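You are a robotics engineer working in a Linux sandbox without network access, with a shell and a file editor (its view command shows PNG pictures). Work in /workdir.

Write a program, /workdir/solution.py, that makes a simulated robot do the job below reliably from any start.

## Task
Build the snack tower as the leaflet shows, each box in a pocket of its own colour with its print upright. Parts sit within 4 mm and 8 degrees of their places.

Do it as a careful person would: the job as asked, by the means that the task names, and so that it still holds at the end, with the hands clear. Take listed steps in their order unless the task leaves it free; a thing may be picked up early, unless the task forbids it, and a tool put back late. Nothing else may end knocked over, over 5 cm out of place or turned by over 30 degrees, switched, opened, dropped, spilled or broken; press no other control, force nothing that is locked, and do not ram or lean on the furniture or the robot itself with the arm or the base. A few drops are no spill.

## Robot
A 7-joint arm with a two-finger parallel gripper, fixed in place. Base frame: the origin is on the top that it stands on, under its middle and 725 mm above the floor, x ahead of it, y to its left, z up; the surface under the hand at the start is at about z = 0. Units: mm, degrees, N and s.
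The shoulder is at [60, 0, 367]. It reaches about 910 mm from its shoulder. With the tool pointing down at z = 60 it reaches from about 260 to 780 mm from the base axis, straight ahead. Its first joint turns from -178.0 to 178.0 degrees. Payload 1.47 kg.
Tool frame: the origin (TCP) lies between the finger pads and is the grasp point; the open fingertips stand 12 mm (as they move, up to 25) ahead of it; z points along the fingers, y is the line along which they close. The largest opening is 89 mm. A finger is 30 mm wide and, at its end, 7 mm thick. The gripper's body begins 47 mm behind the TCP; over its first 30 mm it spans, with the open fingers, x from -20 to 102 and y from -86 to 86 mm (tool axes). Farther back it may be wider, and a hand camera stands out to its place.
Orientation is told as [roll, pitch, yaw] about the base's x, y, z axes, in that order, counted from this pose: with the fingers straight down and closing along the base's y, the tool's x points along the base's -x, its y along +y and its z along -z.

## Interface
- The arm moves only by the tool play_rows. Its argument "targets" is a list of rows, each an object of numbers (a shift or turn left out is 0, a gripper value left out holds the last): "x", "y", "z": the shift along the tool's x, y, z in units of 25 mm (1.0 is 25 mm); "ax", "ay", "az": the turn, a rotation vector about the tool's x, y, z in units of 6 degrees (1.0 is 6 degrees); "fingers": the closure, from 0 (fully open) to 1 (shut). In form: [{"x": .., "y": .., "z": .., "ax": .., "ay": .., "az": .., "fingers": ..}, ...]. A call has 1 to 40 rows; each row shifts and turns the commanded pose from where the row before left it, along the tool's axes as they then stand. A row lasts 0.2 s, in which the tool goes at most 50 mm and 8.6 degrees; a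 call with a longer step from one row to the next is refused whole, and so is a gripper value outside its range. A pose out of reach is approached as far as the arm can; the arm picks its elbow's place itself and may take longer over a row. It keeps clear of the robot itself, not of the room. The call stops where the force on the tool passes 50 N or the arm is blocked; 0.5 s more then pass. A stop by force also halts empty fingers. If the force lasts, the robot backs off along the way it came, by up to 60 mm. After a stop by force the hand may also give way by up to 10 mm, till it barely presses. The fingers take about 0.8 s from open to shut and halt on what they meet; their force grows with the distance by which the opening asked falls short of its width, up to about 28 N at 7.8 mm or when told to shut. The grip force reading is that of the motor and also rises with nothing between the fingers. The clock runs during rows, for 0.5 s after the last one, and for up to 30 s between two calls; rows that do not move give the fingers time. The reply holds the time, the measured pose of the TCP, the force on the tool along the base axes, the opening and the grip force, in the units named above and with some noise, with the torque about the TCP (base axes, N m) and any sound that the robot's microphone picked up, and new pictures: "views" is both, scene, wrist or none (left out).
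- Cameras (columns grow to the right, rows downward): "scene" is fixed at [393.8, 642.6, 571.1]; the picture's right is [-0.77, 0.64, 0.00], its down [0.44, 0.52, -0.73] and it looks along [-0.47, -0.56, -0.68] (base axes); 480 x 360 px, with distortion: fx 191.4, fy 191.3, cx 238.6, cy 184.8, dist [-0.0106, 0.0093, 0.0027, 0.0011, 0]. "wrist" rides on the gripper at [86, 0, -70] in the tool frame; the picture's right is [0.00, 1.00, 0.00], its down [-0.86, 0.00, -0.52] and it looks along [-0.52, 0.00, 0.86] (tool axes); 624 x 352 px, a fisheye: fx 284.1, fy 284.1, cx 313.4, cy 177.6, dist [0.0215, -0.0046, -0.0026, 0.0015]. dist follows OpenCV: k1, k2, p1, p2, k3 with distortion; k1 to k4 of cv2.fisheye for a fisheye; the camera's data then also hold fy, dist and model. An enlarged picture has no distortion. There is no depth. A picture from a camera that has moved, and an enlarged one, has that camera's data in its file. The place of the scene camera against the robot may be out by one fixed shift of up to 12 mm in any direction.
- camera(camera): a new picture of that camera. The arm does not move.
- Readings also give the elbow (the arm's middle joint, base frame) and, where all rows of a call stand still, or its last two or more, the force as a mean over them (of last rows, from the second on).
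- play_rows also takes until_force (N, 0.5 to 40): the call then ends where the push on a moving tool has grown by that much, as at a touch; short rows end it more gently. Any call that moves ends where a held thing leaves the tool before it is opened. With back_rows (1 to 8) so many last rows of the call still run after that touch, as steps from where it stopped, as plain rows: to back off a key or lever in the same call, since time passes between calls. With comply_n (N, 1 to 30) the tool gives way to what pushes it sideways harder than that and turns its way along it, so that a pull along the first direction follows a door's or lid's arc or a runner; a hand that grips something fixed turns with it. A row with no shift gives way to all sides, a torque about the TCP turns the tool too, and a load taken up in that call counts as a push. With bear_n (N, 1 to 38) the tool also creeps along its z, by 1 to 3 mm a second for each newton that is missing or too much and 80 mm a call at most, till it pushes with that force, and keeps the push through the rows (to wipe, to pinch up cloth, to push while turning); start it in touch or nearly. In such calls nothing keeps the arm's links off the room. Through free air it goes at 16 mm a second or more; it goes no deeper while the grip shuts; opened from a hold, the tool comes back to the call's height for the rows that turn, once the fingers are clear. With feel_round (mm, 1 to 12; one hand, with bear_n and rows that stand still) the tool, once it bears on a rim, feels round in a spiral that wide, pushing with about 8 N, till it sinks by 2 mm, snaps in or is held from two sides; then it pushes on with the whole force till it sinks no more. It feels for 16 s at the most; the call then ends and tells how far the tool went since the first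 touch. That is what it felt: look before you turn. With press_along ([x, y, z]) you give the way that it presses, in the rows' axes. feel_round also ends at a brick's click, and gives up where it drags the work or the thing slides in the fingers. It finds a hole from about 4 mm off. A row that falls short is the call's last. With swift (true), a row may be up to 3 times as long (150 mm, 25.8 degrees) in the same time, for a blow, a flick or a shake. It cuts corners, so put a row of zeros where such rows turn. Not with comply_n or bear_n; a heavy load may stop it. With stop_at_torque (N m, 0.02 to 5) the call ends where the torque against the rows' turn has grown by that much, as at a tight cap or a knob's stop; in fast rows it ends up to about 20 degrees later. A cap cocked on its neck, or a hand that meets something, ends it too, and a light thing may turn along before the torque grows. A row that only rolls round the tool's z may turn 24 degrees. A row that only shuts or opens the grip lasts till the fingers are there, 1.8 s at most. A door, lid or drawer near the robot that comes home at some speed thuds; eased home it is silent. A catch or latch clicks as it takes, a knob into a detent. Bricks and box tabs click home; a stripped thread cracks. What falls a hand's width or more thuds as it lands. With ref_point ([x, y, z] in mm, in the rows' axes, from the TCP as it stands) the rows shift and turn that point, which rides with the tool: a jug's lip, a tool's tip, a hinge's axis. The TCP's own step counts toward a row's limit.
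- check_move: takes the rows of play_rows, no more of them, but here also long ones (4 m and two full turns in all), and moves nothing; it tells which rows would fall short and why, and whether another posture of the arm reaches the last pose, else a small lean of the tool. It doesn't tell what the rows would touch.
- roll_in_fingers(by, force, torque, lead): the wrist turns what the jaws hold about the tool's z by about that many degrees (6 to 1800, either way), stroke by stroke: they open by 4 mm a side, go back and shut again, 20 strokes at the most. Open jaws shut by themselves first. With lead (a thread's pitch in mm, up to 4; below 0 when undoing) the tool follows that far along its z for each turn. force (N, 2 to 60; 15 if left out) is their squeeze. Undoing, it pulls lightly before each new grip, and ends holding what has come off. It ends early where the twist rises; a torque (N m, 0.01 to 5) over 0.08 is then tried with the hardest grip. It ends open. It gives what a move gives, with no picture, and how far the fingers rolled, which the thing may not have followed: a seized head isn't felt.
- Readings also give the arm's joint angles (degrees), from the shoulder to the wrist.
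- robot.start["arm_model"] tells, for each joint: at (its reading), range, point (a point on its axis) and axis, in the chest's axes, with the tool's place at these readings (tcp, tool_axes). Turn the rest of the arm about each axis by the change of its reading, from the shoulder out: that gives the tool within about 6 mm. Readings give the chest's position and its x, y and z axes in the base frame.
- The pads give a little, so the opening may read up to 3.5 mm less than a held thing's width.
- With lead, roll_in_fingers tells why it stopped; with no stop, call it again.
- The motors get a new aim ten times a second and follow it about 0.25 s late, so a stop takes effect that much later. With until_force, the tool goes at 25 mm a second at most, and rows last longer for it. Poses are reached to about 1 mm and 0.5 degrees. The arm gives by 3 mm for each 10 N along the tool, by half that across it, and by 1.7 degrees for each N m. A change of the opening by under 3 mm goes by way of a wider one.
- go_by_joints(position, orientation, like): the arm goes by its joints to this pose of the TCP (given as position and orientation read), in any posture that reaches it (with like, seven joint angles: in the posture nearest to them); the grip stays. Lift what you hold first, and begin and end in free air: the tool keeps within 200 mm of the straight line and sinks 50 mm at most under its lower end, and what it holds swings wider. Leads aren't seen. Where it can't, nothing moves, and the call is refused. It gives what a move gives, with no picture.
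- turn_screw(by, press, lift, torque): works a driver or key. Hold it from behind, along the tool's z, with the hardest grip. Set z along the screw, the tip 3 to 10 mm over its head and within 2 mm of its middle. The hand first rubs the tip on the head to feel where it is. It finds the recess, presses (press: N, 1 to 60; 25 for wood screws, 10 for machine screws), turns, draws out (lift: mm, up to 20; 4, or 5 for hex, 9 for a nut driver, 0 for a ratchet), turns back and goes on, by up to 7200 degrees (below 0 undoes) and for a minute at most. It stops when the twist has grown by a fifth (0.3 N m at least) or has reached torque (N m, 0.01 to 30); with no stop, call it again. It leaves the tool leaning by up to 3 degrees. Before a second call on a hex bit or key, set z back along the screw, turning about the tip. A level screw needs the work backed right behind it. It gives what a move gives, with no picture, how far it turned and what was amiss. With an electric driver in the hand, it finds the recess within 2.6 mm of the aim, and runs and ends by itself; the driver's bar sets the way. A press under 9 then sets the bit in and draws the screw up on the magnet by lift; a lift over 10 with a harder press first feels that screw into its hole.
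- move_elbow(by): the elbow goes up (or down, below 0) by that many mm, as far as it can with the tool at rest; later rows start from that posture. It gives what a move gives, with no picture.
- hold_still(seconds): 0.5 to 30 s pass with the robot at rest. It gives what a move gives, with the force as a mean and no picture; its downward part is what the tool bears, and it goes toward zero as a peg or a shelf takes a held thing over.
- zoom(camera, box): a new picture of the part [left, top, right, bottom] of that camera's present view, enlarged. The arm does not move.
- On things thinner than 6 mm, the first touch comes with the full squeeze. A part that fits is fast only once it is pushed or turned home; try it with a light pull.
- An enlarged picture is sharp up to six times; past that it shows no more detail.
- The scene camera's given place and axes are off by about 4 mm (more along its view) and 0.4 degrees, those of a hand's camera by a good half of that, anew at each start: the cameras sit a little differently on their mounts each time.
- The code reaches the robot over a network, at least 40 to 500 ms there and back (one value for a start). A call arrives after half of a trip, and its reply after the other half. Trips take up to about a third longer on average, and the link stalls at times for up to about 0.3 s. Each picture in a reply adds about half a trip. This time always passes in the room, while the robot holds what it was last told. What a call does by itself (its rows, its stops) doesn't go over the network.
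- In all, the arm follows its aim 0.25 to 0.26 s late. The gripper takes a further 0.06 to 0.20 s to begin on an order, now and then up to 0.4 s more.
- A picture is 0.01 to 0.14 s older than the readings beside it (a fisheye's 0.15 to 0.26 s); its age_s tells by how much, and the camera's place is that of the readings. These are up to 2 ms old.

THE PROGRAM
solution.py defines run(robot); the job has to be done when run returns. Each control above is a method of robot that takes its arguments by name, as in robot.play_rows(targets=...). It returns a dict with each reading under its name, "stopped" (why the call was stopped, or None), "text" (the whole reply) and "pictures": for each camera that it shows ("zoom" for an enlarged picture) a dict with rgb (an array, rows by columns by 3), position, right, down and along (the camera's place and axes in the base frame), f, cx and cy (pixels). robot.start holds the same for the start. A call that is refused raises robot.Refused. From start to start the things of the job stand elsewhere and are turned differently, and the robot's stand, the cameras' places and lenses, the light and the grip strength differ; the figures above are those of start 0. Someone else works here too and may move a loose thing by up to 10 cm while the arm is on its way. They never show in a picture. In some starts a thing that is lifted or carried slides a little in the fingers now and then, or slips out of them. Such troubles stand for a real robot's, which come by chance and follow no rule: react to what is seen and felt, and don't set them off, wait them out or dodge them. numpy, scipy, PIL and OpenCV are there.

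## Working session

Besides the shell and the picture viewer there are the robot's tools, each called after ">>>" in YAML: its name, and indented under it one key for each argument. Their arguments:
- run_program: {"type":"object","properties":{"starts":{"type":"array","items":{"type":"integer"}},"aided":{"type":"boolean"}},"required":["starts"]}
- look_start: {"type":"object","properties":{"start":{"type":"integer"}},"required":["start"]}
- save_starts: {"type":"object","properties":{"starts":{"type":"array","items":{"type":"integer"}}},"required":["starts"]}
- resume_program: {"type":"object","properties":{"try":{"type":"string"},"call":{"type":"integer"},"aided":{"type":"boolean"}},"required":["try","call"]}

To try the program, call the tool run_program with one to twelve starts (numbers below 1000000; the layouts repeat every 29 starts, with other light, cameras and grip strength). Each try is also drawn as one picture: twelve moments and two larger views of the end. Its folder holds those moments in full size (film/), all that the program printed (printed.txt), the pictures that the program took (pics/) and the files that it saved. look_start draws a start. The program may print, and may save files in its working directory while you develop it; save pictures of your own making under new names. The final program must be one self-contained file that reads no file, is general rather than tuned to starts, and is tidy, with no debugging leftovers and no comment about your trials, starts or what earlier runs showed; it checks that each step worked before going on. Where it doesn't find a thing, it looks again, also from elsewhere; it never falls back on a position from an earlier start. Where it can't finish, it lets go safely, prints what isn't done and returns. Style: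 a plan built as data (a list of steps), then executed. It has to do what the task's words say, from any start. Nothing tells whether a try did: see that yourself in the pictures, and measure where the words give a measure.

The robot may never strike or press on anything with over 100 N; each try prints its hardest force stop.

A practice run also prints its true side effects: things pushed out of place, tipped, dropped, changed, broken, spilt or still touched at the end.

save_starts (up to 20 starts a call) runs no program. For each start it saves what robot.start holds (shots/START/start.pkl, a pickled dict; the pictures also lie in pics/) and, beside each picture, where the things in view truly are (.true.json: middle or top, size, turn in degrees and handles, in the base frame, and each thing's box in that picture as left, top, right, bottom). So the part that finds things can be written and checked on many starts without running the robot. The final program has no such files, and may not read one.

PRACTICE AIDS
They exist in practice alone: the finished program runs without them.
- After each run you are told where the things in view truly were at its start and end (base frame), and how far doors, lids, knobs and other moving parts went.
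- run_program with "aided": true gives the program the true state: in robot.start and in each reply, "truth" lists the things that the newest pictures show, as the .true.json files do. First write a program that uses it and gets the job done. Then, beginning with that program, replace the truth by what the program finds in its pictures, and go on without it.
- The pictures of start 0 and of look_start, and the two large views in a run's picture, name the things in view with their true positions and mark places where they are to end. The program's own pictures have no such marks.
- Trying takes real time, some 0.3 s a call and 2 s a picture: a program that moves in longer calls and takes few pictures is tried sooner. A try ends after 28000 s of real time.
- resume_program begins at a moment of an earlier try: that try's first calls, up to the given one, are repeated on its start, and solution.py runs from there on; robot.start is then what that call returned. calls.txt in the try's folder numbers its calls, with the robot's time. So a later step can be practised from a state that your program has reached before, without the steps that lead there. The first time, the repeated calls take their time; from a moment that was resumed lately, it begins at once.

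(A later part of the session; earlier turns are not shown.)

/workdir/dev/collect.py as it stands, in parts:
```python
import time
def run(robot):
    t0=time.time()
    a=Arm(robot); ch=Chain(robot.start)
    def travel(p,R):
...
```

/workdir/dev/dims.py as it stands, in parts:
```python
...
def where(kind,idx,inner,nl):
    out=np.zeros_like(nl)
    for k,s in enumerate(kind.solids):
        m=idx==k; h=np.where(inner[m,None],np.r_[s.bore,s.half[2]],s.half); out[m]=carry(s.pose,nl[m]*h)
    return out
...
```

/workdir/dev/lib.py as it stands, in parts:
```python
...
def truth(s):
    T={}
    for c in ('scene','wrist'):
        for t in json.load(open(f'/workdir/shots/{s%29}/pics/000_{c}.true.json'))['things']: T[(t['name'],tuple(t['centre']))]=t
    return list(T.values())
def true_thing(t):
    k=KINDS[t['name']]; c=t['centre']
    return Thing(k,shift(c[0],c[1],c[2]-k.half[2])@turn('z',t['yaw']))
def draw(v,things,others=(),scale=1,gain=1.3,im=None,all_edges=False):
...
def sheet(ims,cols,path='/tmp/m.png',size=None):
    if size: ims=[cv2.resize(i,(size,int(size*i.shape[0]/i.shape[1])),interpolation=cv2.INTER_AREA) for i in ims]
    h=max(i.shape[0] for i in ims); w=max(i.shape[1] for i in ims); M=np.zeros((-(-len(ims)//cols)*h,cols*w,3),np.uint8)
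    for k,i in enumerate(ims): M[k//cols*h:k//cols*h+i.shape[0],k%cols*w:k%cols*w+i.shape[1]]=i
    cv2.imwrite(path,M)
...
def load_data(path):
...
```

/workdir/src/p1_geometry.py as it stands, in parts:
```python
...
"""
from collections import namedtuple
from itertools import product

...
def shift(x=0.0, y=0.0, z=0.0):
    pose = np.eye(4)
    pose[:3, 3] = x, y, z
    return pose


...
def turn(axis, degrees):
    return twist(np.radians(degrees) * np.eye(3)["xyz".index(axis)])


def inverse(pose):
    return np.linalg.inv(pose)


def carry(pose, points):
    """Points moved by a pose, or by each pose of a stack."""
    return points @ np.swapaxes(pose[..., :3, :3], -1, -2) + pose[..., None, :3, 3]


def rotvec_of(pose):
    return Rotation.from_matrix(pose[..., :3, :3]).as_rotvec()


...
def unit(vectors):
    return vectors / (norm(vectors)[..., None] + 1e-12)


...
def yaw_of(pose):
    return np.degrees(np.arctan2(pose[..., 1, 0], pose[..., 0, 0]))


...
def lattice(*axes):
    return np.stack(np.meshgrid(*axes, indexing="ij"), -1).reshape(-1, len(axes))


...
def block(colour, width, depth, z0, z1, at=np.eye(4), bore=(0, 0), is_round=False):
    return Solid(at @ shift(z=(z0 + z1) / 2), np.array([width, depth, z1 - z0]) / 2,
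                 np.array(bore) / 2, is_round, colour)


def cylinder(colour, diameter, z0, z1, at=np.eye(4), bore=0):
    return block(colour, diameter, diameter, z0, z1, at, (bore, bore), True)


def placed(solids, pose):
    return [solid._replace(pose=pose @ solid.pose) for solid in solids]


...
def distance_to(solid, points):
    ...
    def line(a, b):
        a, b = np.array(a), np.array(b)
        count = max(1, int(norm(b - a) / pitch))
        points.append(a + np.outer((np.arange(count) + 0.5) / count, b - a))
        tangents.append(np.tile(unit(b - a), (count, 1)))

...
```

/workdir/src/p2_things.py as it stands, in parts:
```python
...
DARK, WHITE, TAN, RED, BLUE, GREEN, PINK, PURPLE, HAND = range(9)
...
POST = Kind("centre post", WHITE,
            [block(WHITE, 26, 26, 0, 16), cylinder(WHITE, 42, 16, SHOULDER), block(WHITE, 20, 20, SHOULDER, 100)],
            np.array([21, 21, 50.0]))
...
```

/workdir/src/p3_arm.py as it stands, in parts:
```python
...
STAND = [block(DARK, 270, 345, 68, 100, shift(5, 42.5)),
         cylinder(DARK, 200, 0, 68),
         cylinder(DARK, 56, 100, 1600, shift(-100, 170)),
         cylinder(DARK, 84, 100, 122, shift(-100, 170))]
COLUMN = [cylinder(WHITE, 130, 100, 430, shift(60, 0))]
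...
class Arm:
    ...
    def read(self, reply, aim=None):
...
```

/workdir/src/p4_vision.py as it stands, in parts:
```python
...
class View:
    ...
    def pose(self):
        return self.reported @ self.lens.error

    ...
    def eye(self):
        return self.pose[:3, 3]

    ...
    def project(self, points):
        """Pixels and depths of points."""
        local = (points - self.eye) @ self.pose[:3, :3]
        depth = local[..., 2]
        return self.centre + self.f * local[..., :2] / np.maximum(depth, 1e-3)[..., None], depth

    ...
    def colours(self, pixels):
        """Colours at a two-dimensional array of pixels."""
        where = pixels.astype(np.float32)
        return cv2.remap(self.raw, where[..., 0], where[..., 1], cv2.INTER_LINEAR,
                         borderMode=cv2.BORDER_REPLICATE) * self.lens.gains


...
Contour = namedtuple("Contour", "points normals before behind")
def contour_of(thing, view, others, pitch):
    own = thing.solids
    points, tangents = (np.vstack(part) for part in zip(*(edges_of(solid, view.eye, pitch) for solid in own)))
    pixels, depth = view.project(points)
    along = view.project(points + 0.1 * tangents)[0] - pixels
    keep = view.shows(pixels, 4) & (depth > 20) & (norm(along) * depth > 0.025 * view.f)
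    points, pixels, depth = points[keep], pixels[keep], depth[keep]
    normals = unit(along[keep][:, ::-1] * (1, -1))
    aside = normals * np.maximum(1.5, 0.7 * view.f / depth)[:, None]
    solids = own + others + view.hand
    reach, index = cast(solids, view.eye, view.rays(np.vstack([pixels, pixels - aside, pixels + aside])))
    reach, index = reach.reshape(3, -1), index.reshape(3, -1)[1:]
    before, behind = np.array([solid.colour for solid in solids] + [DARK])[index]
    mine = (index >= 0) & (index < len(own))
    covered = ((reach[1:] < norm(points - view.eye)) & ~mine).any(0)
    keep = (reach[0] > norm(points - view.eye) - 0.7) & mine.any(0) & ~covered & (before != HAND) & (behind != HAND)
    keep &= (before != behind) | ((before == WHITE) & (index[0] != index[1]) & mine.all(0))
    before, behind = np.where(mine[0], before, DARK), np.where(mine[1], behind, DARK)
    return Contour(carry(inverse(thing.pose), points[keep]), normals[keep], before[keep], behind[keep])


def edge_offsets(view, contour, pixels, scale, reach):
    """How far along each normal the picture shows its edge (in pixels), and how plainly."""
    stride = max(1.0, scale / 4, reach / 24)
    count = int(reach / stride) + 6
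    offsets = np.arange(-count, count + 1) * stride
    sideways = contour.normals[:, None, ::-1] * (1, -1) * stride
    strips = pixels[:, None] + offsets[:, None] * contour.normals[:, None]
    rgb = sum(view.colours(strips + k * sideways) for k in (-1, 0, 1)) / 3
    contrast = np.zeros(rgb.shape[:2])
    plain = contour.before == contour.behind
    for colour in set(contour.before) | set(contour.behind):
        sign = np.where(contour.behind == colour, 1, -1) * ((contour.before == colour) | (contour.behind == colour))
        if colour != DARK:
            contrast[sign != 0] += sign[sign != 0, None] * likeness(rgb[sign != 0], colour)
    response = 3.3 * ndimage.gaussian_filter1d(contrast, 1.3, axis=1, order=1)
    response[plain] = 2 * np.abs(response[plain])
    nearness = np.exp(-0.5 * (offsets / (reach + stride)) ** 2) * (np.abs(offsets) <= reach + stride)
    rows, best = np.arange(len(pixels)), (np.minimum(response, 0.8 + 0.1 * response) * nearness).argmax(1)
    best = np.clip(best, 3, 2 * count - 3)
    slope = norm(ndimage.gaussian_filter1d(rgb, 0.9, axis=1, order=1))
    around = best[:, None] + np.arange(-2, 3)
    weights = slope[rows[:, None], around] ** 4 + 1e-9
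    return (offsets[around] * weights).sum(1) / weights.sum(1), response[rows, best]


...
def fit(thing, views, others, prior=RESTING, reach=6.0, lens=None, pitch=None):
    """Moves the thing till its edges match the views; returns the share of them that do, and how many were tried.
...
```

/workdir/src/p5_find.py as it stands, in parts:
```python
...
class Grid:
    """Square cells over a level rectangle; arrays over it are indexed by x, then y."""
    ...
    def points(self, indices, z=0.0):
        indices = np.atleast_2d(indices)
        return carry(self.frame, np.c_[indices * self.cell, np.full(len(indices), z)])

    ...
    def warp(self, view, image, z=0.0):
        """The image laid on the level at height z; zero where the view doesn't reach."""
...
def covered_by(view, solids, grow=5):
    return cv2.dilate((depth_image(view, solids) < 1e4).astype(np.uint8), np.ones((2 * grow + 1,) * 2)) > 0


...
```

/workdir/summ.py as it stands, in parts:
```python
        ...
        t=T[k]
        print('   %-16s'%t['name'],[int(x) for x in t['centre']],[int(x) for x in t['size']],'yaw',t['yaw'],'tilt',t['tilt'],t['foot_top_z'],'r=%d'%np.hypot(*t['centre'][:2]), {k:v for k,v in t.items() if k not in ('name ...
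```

View /tmp/m.png

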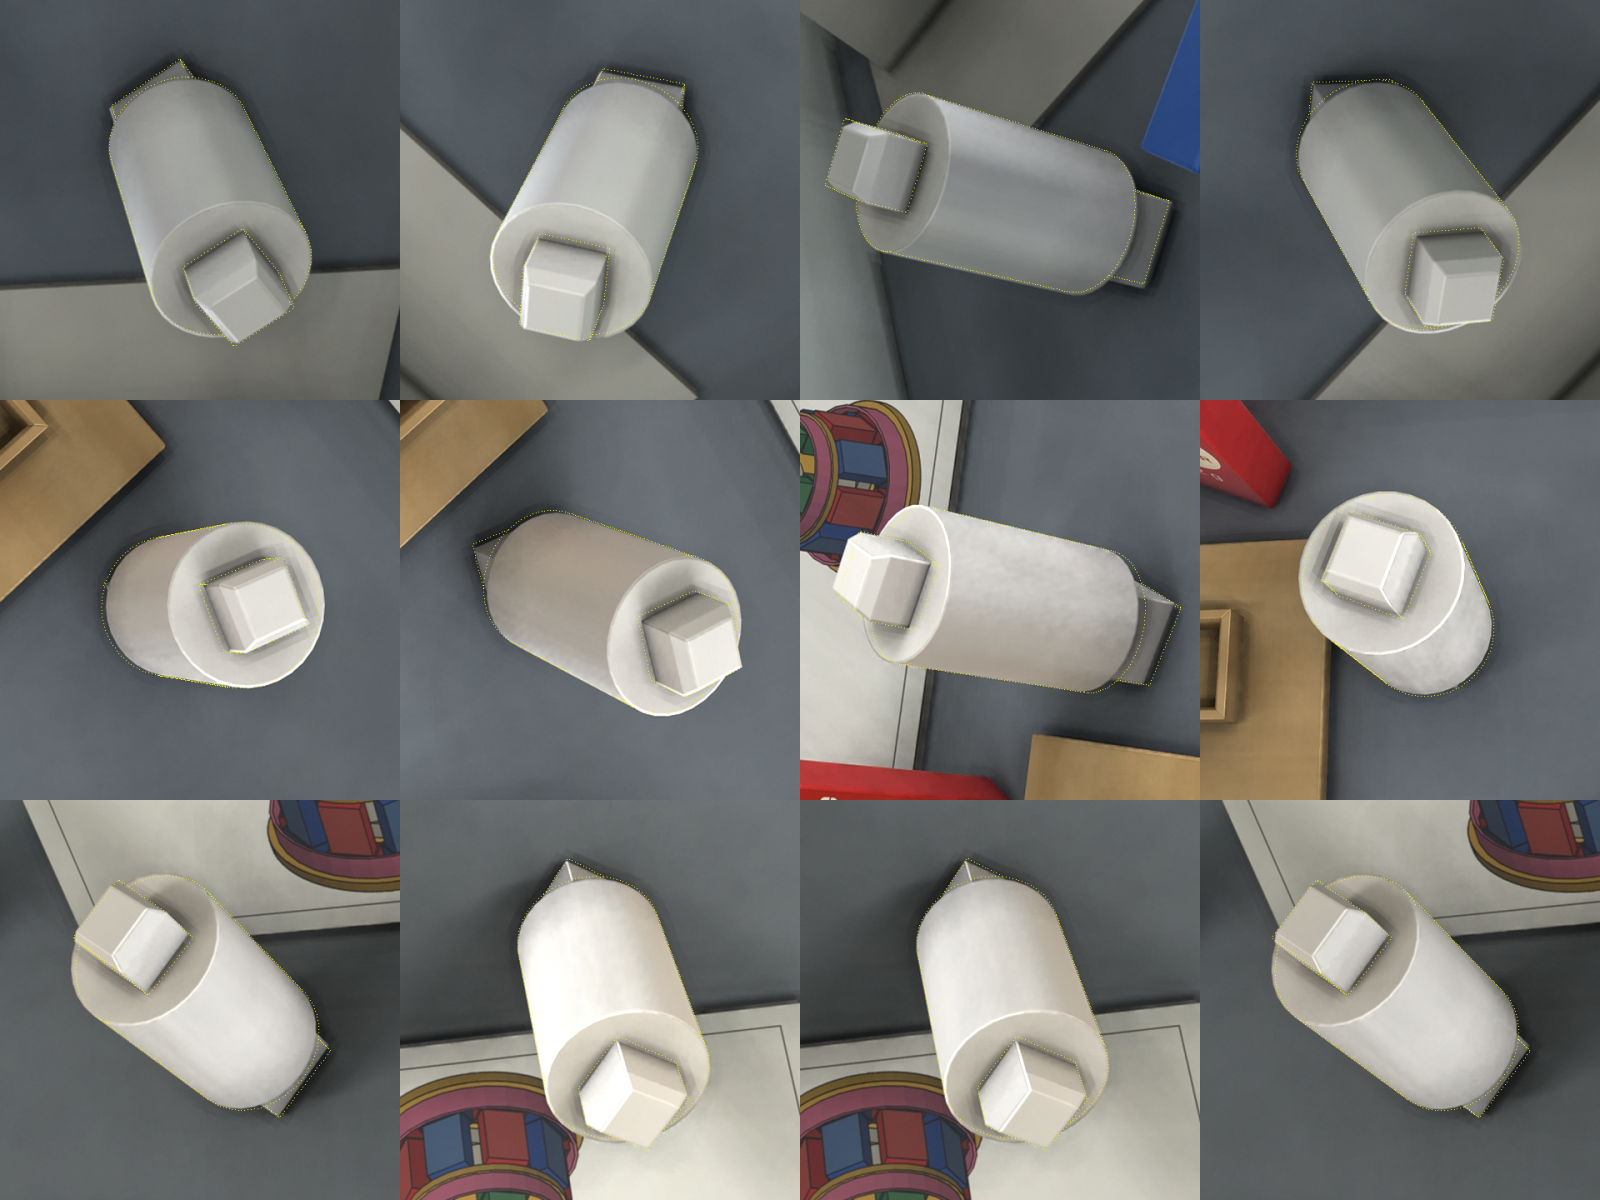

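```bash
cd /workdir; cat > /tmp/a.py <<'E'
exec(open('/workdir/dev/lib.py').read())
L=pickle.load(open('/tmp/lens.pkl','rb')); ims=[]
for s,e in zip((0,12,20),L):
    D=load_data(f'runs/008_start{s}/data.pkl'); D['lens'].error=e
    vs=[v for v in D['close'] if v.truth['name']=='centre post']
    for fH,cH in ((18,82),(18,84),(20,82),(20,84),(21,85),(20,86)):
        th=true_thing(vs[0].truth); th.kind=POST._replace(solids=[block(WHITE,24,24,0,fH),cylinder(WHITE,42,fH,cH),block(WHITE,18,18,cH,97)])
        print(s,fH,cH,np.array(fit(th,vs,[],reach=3)), th.pose[:3,3]-true_thing(vs[0].truth).pose[:3,3],round(yaw_of(th.pose)-vs[0].truth['yaw'],1))
        if (fH,cH)==(20,84): ims+=[draw(vs[2],[th],scale=2)[244:1004,144:1104]]
sheet(ims,3,size=640)
E
python3 /tmp/a.py
```

```text
0 18 82 [  0.8 442. ] [ 0.13  0.59 -0.01] 1.1
0 18 84 [  0.82 449.  ] [ 0.13  0.54 -0.02] 1.1
0 20 82 [  0.81 445.  ] [ 0.15  0.57 -0.01] 0.7
0 20 84 [  0.84 443.  ] [ 0.14  0.54 -0.02] 0.8
0 21 85 [  0.84 450.  ] [ 0.14  0.72 -0.04] 0.6
0 20 86 [  0.77 454.  ] [ 0.13  0.6  -0.03] 0.8
12 18 82 [  0.7 421. ] [-0.15 -0.43  0.03] -0.1
12 18 84 [  0.83 422.  ] [-0.19 -0.4   0.05] -0.8
12 20 82 [  0.78 425.  ] [-0.14 -0.45  0.05] -0.4
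12 20 84 [  0.9 416. ] [-0.17 -0.42  0.06] -0.8
12 21 85 [  0.91 420.  ] [-0.27 -0.35 -0.  ] -1.3
12 20 86 [  0.85 427.  ] [-0.25 -0.36 -0.  ] -1.4
20 18 82 [  0.74 436.  ] [0.67 0.49 0.04] -0.5
20 18 84 [  0.79 444.  ] [0.63 0.35 0.02] -0.2
20 20 82 [  0.78 443.  ] [0.63 0.35 0.03] -0.8
20 20 84 [  0.83 442.  ] [0.62 0.32 0.02] -0.2
20 21 85 [  0.82 446.  ] [ 0.54  0.05 -0.03] -0.5
20 20 86 [  0.76 458.  ] [0.61 0.29 0.  ] -0.3
```

View /tmp/m.png

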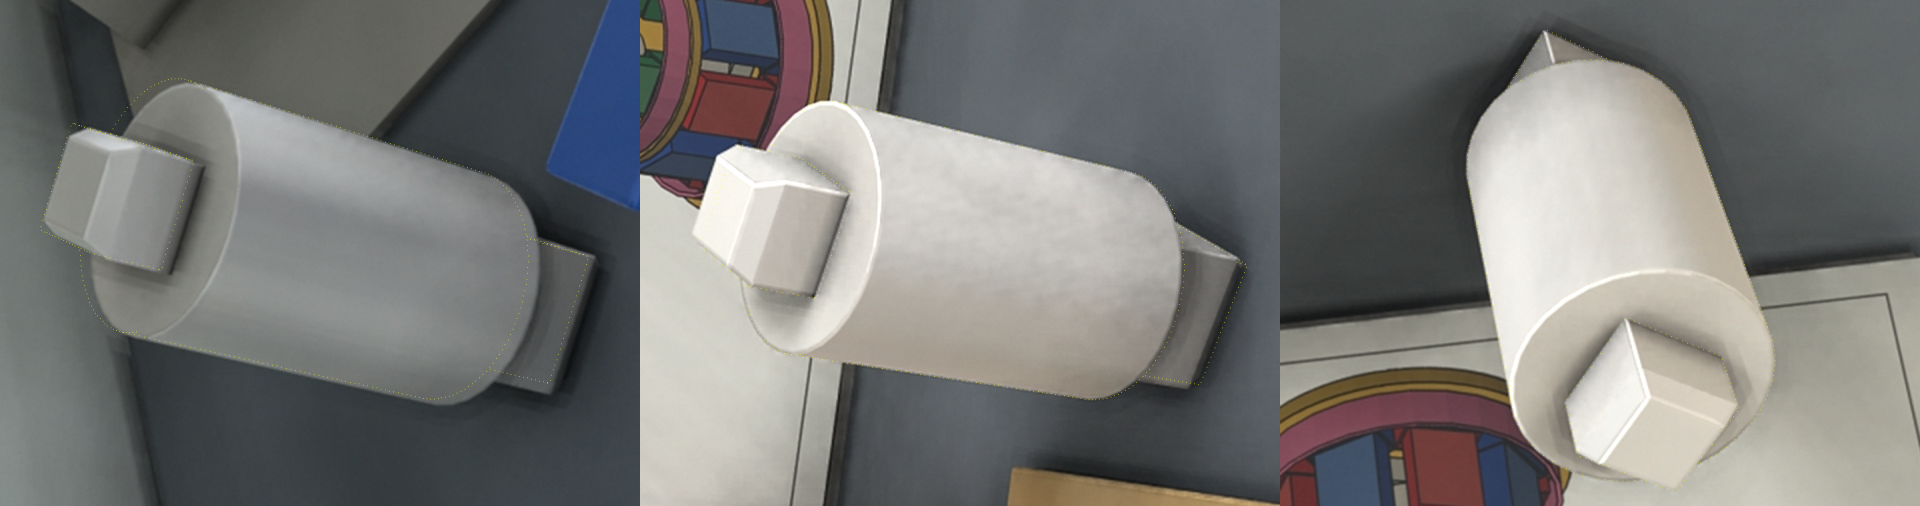

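```bash
cd /workdir; cat > /tmp/a.py <<'E'
exec(open('/workdir/dev/lib.py').read())
L=pickle.load(open('/tmp/lens.pkl','rb')); ims=[]
for s,e in zip((12,20),L[1:]):
    D=load_data(f'runs/008_start{s}/data.pkl'); D['lens'].error=e
    g=Grid(D['table'],(430,650),1.0); st=[]
    for v in D['survey']+D['first']:
        free=(~covered_by(v,v.hand+STAND+COLUMN,8)).astype(np.float32)
        w=g.warp(v,free,14)>.99; im=g.warp(v,v.raw.astype(np.float32),14); im[~w]=np.nan; st.append(im)
    M=np.nan_to_num(np.nanmedian(st,0)); M=np.ascontiguousarray(np.clip(M[::-1,::-1,::-1]*1.4,0,255).astype(np.uint8))
    for x in range(-400,401,100): cv2.putText(M,str(x),(0,430-x),0,.4,(0,255,255)); cv2.line(M,(0,430-x),(10,430-x),(0,255,255))
    for y in range(-600,601,100): cv2.putText(M,str(y),(650-y,12),0,.4,(0,255,255)); cv2.line(M,(650-y,0),(650-y,20),(0,255,255))
    ims.append(M)
sheet(ims,1)
E
python3 /tmp/a.py 2>/dev/null
```

```text
(no output)
```

View /tmp/m.png

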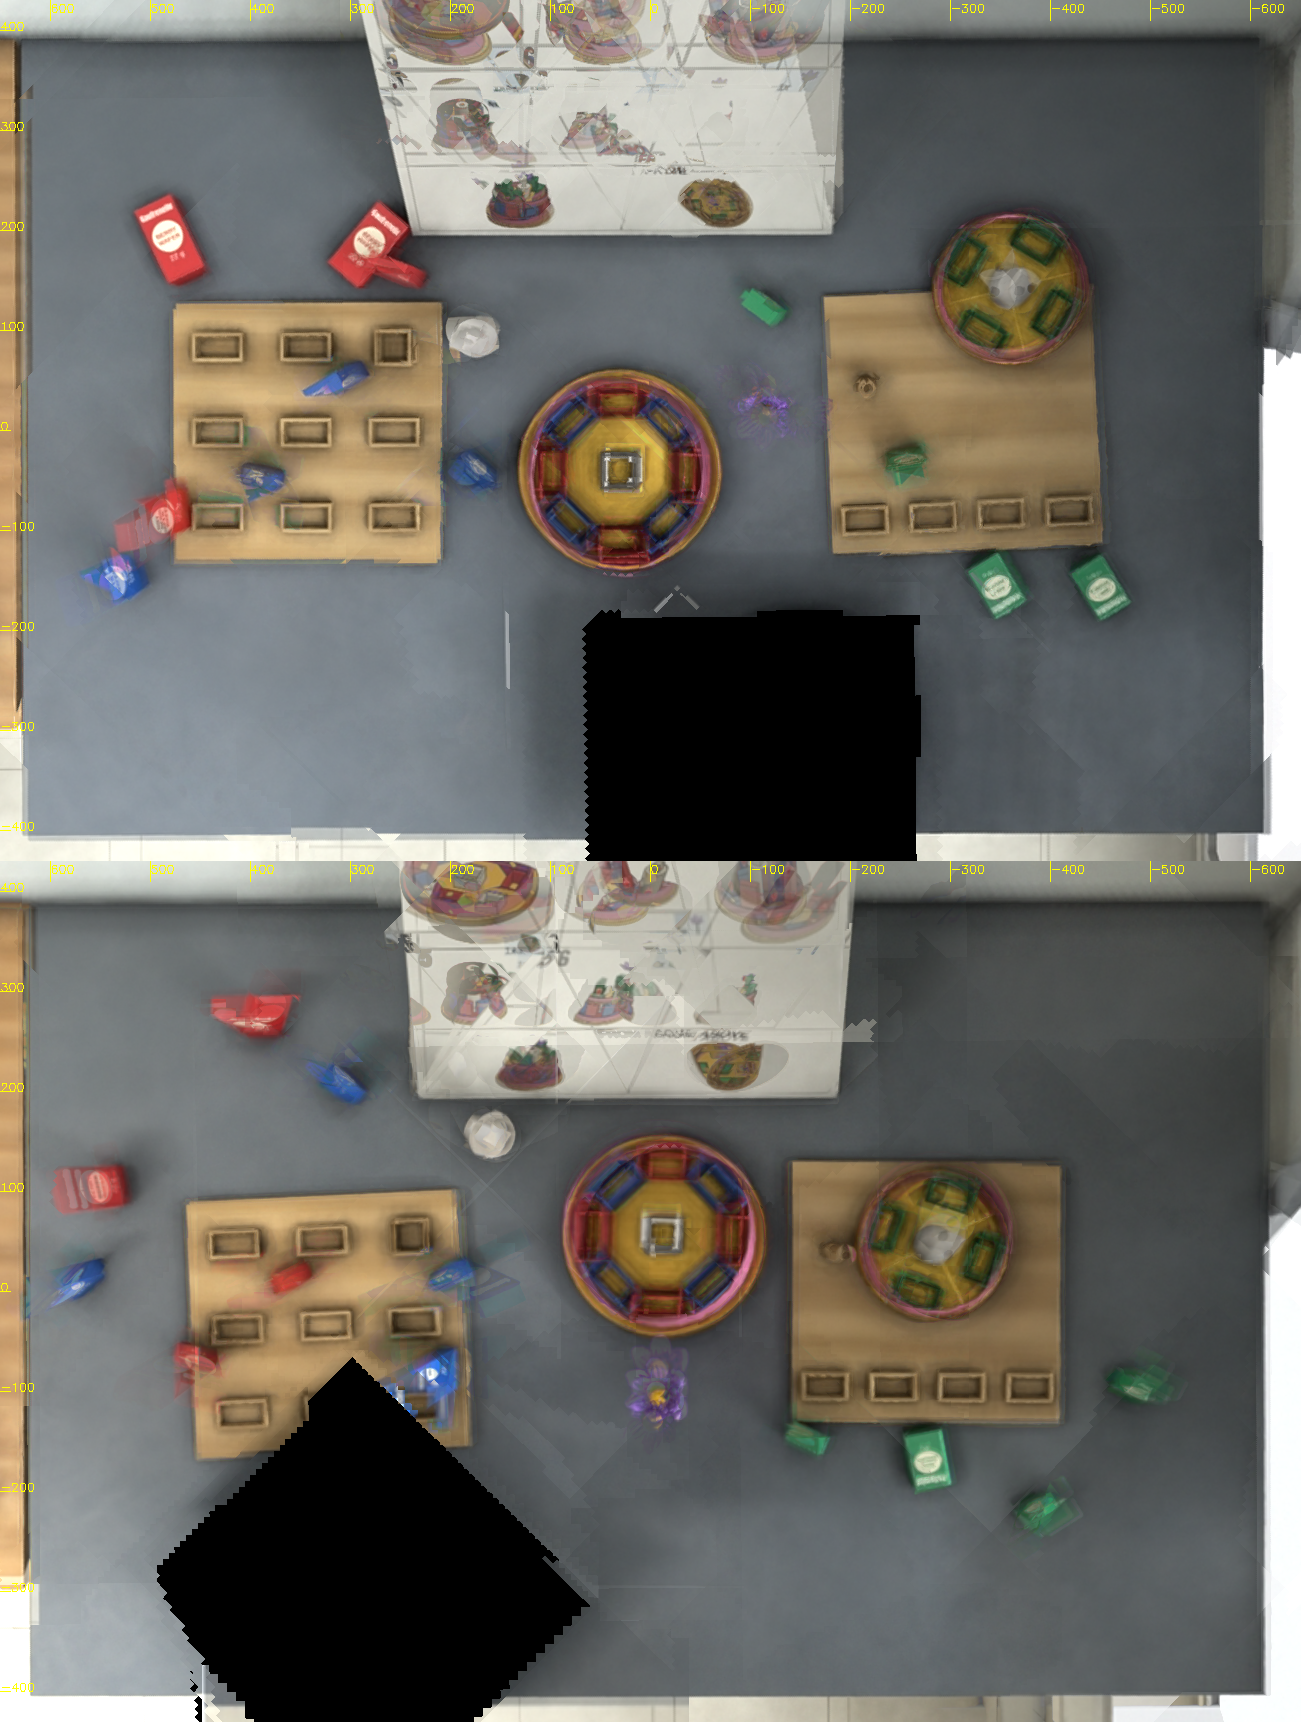

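```bash
cd /workdir; cat > /tmp/a.py <<'E'
exec(open('/workdir/dev/lib.py').read())
from collections import Counter
C=Counter()
for s in range(29):
    for t in truth(s):
        c=np.array(t['centre'])
        key=(t['name'].split()[-2] ,int(t['tilt']),tuple(int(z) for z in t['foot_top_z']))
        C[key]+=1
        d=distance_to(STAND[0],np.r_[c[:2],80])
        if d<60: print('near stand',s,t['name'],c,t['tilt'],round(float(d)))
print(sorted(C.items()))
L=pickle.load(open('/tmp/lens.pkl','rb')); ims=[]
for s,e in zip((0,12),L):
    D=load_data(f'runs/008_start{s}/data.pkl'); D['lens'].error=e
    for v in D['close']:
        if 'box' not in v.truth['name']: continue
        th=true_thing(v.truth); fit(th,[v],[],reach=3); h=th.kind.half
        e=carry(inverse(th.pose),v.eye[None])[0]-(0,0,h[2]); side=np.sign(e[1])
        if abs(unit(e)[1])<.3: continue
        u,z=np.meshgrid(np.linspace(1,-1,100)*side,np.linspace(2,0,200))
        im=v.colours(v.project(carry(th.pose,np.stack([u*h[0],0*u+side*9,z*h[2]],-1)))[0])
        im=np.ascontiguousarray(np.clip(im[...,::-1]*1.3,0,255).astype(np.uint8)); cv2.putText(im,f'{s} {side:+.0f}',(2,195),0,.4,(0,255,255)); ims.append(im)
sheet(ims,len(ims))
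E
python3 /tmp/a.py
```

```text
near stand 4 red wafer box [169. 163.  40.] 0 29
near stand 6 blue wafer box [168. 225.  48.] 0 30
near stand 7 centre post [ 24. 265.  50.] 0 50
near stand 11 centre post [-181.  208.   50.] 0 51
near stand 11 blue wafer box [ 72. 264.  48.] 0 49
near stand 11 red wafer box [184. 244.   9.] 90 53
near stand 11 blue wafer box [-92. 269.  48.] 0 54
near stand 14 red wafer box [176. 117.  48.] 0 36
near stand 15 red wafer box [-116.  265.   40.] 0 50
near stand 17 blue wafer box [ 172. -144.   40.] 0 35
near stand 18 blue wafer box [171. 195.  40.] 0 31
near stand 18 green mint box [184. -58.  28.] 0 44
near stand 20 blue wafer box [185. 132.  48.] 0 45
near stand 25 green mint box [ 174. -119.   28.] 0 34
near stand 26 red wafer box [195.  94.  48.] 0 55
near stand 28 green mint box [177.  15.  28.] 0 37
[(('centre', 0, (0, 100)), 21), (('centre', 0, (8, 108)), 5), (('centre', 64, (-9, 75)), 1), (('centre', 90, (-9, 51)), 1), (('centre', 90, (-6, 49)), 1), (('flower', 0, (0, 70)), 17), (('flower', 0, (8, 78)), 10), (('flower', 61, (-22, 71)), 1), (('flower', 70, (-22, 51)), 1), (('mint', 0, (0, 56)), 75), (('mint', 0, (8, 64)), 22), (('mint', 90, (0, 18)), 15), (('mint', 90, (0, 36)), 3), (('tower', 0, (0, 38)), 29), (('tower', 0, (0, 265)), 1), (('upper', 0, (0, 58)), 1), (('upper', 0, (8, 66)), 26), (('upper', 5, (-1, 71)), 1), (('upper', 6, (-3, 77)), 1), (('wafer', 0, (0, 80)), 117), (('wafer', 0, (8, 88)), 78), (('wafer', 81, (0, 30)), 1), (('wafer', 83, (0, 31)), 2), (('wafer', 90, (0, 18)), 26), (('wafer', 90, (0, 21)), 1), (('wafer', 90, (0, 40)), 7)]
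```

View /tmp/m.png

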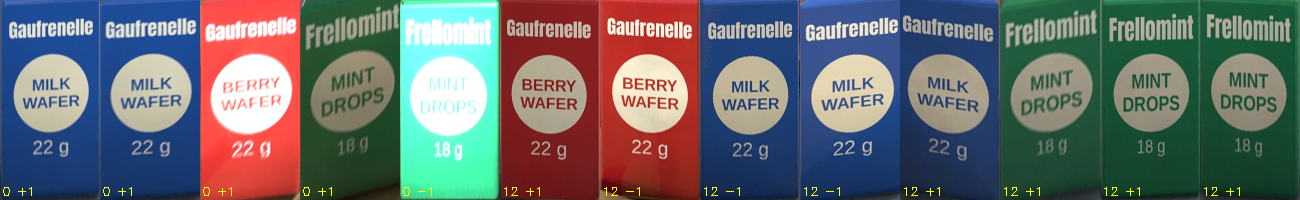

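```bash
cd /workdir; cat > src/p2_things.py <<'E'
# ---------------------------------------------------------------- the things

DARK, WHITE, TAN, RED, BLUE, GREEN, PINK, PURPLE, HAND = range(9)

# solids: the shape, in a frame whose z is up when the thing stands; half: half its overall size;
# fold: how many turns about z look alike; rests: the ways in which it lies still, upright first.
Kind = namedtuple("Kind", "name colour solids half fold rests")

UPRIGHT = [np.eye(4)]
BOARD_TOP = 8.0
BASE_FLOOR, TIER_FLOOR = 12.0, 8.0
SHOULDER = 84.0      # from the post's foot to where the tier rests
STEM_SEAT = 28.0     # from the tier's underside to the bottom of the hole in its hub


def pocket_pose(angle, radius):
    return turn("z", angle) @ shift(radius) @ turn("z", 90)


BASE_POCKETS = [pocket_pose(45 * k, 68.2) for k in range(8)]
TIER_POCKETS = [pocket_pose(90 * k, 51.1) for k in range(4)]


def box_kind(name, colour, width, height):
    return Kind(name, colour, [block(colour, width, 18, 0, height)], np.array([width, 18, height]) / 2, 2,
                UPRIGHT + [turn("x", 90), turn("y", 90)])


RED_BOX = box_kind("red wafer box", RED, 40, 80)
BLUE_BOX = box_kind("blue wafer box", BLUE, 40, 80)
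GREEN_BOX = box_kind("green mint box", GREEN, 36, 56)
BOXES = (RED_BOX, BLUE_BOX, GREEN_BOX)

BASE = Kind("tower base", PINK,
            [cylinder(PINK, 182.4, 11.5, 38, bore=176.7), cylinder(TAN, 200, 0, 11.5),
             block(WHITE, 37, 37, 11.5, 29.6, bore=(27.8, 27.8))]
            + [block((RED, BLUE)[k % 2], 48, 25.8, 11.5, 33.6, at, (42.8, 20.4)) for k, at in enumerate(BASE_POCKETS)],
            np.array([100, 100, 19.0]), 4, UPRIGHT)
POST = Kind("centre post", WHITE,
            [cylinder(WHITE, 42, 20.4, 84.3), block(WHITE, 24, 24, 0, 20.4), block(WHITE, 18, 18, 84.3, 97)],
            np.array([21, 21, 50.0]), 4, UPRIGHT + [turn("x", 90) @ turn("z", roll) for roll in (0, 30, 60)])
TIER = Kind("upper tier", PINK,
            [cylinder(PINK, 143.6, 7.5, 28, bore=138), cylinder(TAN, 150, 0, 7.5), cylinder(WHITE, 40, 7.5, 58, bore=7)]
            + [block(GREEN, 43.8, 25.9, 7.5, 24.2, at, (38.4, 20.2)) for at in TIER_POCKETS],
            np.array([75, 75, 29.0]), 4, UPRIGHT)
FLOWER = Kind("flower topper", PURPLE,
              [block(PURPLE, 34, 19.7, -1.5, 1.5, turn("z", 60 * k) @ shift(15, 0, 56) @ turn("y", -42), is_round=True)
               for k in range(6)] + [cylinder(GREEN, 5.8, 0, 52), cylinder(TAN, 15.6, 54, 61.6)],
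              np.array([29, 26, 35.0]), 6, UPRIGHT + [turn("x", 70), turn("x", 180)])
LEAFLET = Kind("leaflet", WHITE,
               [block(WHITE, 327, 420, -3, 0, shift(-96) @ turn("y", -54) @ shift(163.5)), block(WHITE, 180, 400, 0, 3),
                block(WHITE, 3, 400, 0, 255, shift(92))],
               np.array([96, 210, 132.0]), 1, UPRIGHT)


def board_kind(name, fittings):
    return Kind(name, TAN, [block(TAN, 260, 270, 0, BOARD_TOP)] + fittings, np.array([130, 135, 10.0]), 1, UPRIGHT)


WAFER_BOARD = board_kind("wafer board", [
    block(TAN, *size, BOARD_TOP, 20, shift(x, y), np.subtract(size, 8))
    for x, y in lattice([-86, 0, 86], [-88, 0, 88]) for size in [(38, 38) if x > 0 > y else (30, 52)]])
MINT_BOARD = board_kind("mint board", [block(TAN, 30, 48, BOARD_TOP, 20, shift(-93, y), (22, 40)) for y in (-102, -34, 34, 102)]
                        + [cylinder(TAN, 20, BOARD_TOP, 38, shift(40, 92), 7)])

# The table's frame has its x toward the back wall. A second wall stands at its right end,
# and a bench with other work on it adjoins its left end.
TABLE_HALF = np.array([400.0, 625.0])
ROOM = [block(DARK, 4000, 4000, -200, 0),
        block(WHITE, 400, 4000, 0, 1600, shift(595)), block(WHITE, 4000, 400, 0, 1600, shift(0, -820)),
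        block(HAND, 700, 600, 0, 90, shift(50, 985)), block(HAND, 300, 600, 0, 290, shift(290, 1100))]


class Thing:
    def __init__(self, kind, pose):
        self.kind, self.pose = kind, pose
        self.seated = False

    @property
    def solids(self):
        return placed(self.kind.solids, self.pose)

    @property
    def middle(self):
        return (self.pose @ shift(z=self.kind.half[2]))[:3, 3]


E
cat > /tmp/a.py <<'E'
exec(open('/workdir/dev/lib.py').read())
L=pickle.load(open('/tmp/lens.pkl','rb')); ims=[]
for s,e in zip((0,12,20),L):
    D=load_data(f'runs/008_start{s}/data.pkl'); D['lens'].error=e
    for i,v in enumerate(D['close']):
        if 'box' not in v.truth['name']: continue
        th=true_thing(v.truth); p0=th.pose.copy(); r=fit(th,[v],[],reach=3); dy=np.degrees(rotvec_of(th.pose@inverse(p0)))[2]
        print(s,i,v.truth['name'][:4],np.round(r[0],2),(th.pose[:2,3]-p0[:2,3]).round(1),round(dy,1),end=' | ')
        if abs(dy)>2.5 or r[0]<.6: ims.append(draw(v,[th])[112:512,112:512])
sheet(ims[:10],5,size=380)
E
python3 /tmp/a.py
```

```text
0 10 blue 0.92 [-0.3 -0.5] 1.3 | 0 11 blue 0.89 [-0.2  0.5] -2.1 | 0 12 blue 0.94 [-0.5  0.5] -2.7 | 0 13 blue 0.94 [ 0.4 -0.2] 1.6 | 0 14 red  0.64 [-0.3 -0.9] -1.8 | 0 15 red  0.65 [-0.7  1. ] -1.2 | 0 16 red  0.97 [-1.3  0.5] 1.7 | 0 17 red  0.85 [-0.7  0.8] -2.0 | 0 18 gree 1.0 [0.2 1.1] -0.1 | 0 19 gree 0.64 [-0.6  1.4] -5.9 | 0 20 gree 0.78 [-0.8  0.3] 0.8 | 0 21 gree 0.51 [0.4 0.2] -0.2 | 12 10 red  1.0 [ 0.1 -0.3] 0.4 | 12 11 red  0.96 [-0.4  0.4] 1.6 | 12 12 red  0.99 [ 0.3 -0. ] -0.5 | 12 13 red  0.91 [ 0.6 -1.2] 2.8 | 12 14 blue 1.0 [ 0.8 -1. ] 0.0 | 12 15 blue 0.89 [ 1.1 -1.4] -1.1 | 12 16 blue 0.79 [-1.5 -1.7] -6.5 | 12 17 blue 0.83 [ 0.8 -0.8] 3.9 | 12 18 gree 0.87 [ 0.2 -0.1] -2.9 | 12 19 gree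 0.81 [ 0.8 -0.4] -2.1 | 12 20 gree 0.98 [ 0.2 -0.6] 1.7 | 12 21 gree 0.88 [ 0.2 -0.3] -1.6 | 20 10 red  1.0 [0.5 0.6] 0.1 | 20 11 red  0.88 [0.7 0.8] 2.7 | 20 12 red  0.92 [1.1 0.4] -1.4 | 20 13 red  0.86 [0.8 0.4] 1.3 | 20 14 blue 1.0 [ 1.1 -0.3] 0.5 | 20 15 blue 0.92 [ 0.7 -0.5] 0.4 | 20 16 blue 0.87 [ 0.6 -0.2] 2.8 | 20 17 blue 0.8 [ 1.1 -0.7] -1.2 | 20 18 gree 1.0 [0.5 0.1] -0.3 | 20 19 gree 0.77 [0.5 0. ] 0.6 | 20 20 gree 0.83 [ 0.7 -0. ] -4.4 | 20 21 gree 0.81 [1.1 0.4] 1.3 | 
```

View /tmp/m.png

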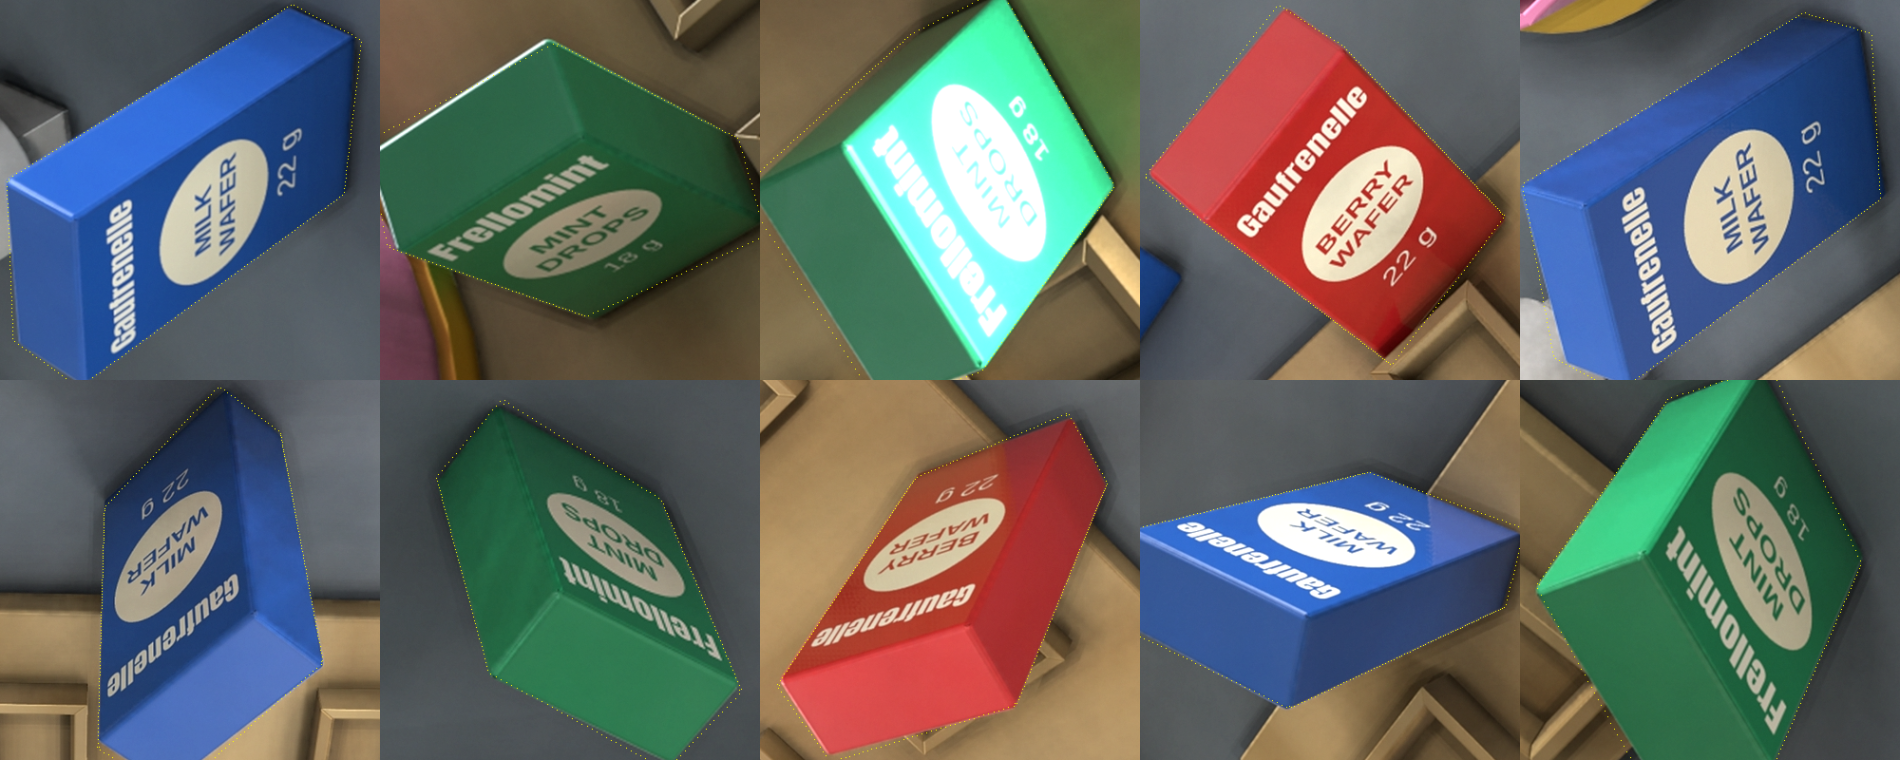

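```bash
cd /workdir; python3 - <<'E'
s=open('src/p4_vision.py').read()
old=s[s.index("    before, behind = np.where(mine[0], before, DARK)"):s.index("def edge_offsets")]
new='''    before, behind = np.where(mine[0], before, DARK), np.where(mine[1], behind, DARK)
    local = carry(inverse(thing.pose), points)
    if thing.kind in BOXES:
        across = unit(np.cross(tangents, points - view.eye)) @ thing.pose[:3, :3]
        across *= np.sign((across * (local - (0, 0, thing.kind.half[2]))).sum(1, keepdims=True))
        local -= ROUNDING * (np.abs(across).sum(1, keepdims=True) - 1) * across
    return Contour(local[keep], normals[keep], before[keep], behind[keep])


'''
s=s.replace(old,new).replace("points, pixels, depth = points[keep], pixels[keep], depth[keep]","points, tangents, pixels, depth = points[keep], tangents[keep], pixels[keep], depth[keep]")
open('src/p4_vision.py','w').write(s)
s=open('src/p2_things.py').read()
s=s.replace('''# solids: the shape, in a frame whose z is up when the thing stands; half: half its overall size;
# fold: how many turns about z look alike; rests: the ways in which it lies still, upright first.
Kind = namedtuple("Kind", "name colour solids half fold rests")
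''','''
@dataclass(eq=False)
class Kind:
    name: str
    colour: int
    solids: list        # its shape, in a frame whose z is up when it stands
    half: np.ndarray    # half its overall size
    fold: int           # so many turns about its z look alike
    rests: list         # the ways in which it lies still, upright first

''').replace("BOARD_TOP = 8.0","ROUNDING = 1.0       # of the boxes' edges\nBOARD_TOP = 8.0")
open('src/p2_things.py','w').write(s)
s=open('src/p1_geometry.py').read()
s=s.replace("from collections import namedtuple\n","import time\nfrom collections import namedtuple\nfrom dataclasses import dataclass\n")
open('src/p1_geometry.py','w').write(s)
E
cat > /tmp/a.py <<'E'
exec(open('/workdir/dev/lib.py').read())
L=pickle.load(open('/tmp/lens.pkl','rb')); Ds=[]
for s,e in zip((0,12,20),L):
    D=load_data(f'runs/008_start{s}/data.pkl'); D['lens'].error=e; Ds.append(D)
for ROUNDING in (0,.6,1,1.4,1.8):
  R=[]
  for D in Ds:
    for i,v in enumerate(D['close']):
        if 'box' not in v.truth['name']: continue
        th=true_thing(v.truth); p0=th.pose.copy(); r=fit(th,[v],[],reach=3); dy=np.degrees(rotvec_of(th.pose@inverse(p0)))[2]
        R.append((r[0],dy,*(th.pose[:2,3]-p0[:2,3])))
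  R=np.array(R); print(ROUNDING,R[:,0].mean(),np.sqrt((R[:,1:]**2).mean(0)),np.abs(R[:,1]).max())
E
python3 /tmp/a.py
```

```text
0 0.8687009576005843 [2.32 0.72 0.7 ] 6.527917825161623
0.6 0.9217378874191131 [1.22 0.7  0.7 ] 3.97704467529742
1 0.9262534429360567 [0.62 0.71 0.71] 1.999424414362915
1.4 0.9276573431452773 [0.4  0.71 0.71] 1.3432944205563113
1.8 0.9338050964369686 [0.64 0.71 0.71] 1.4864116409986559
```

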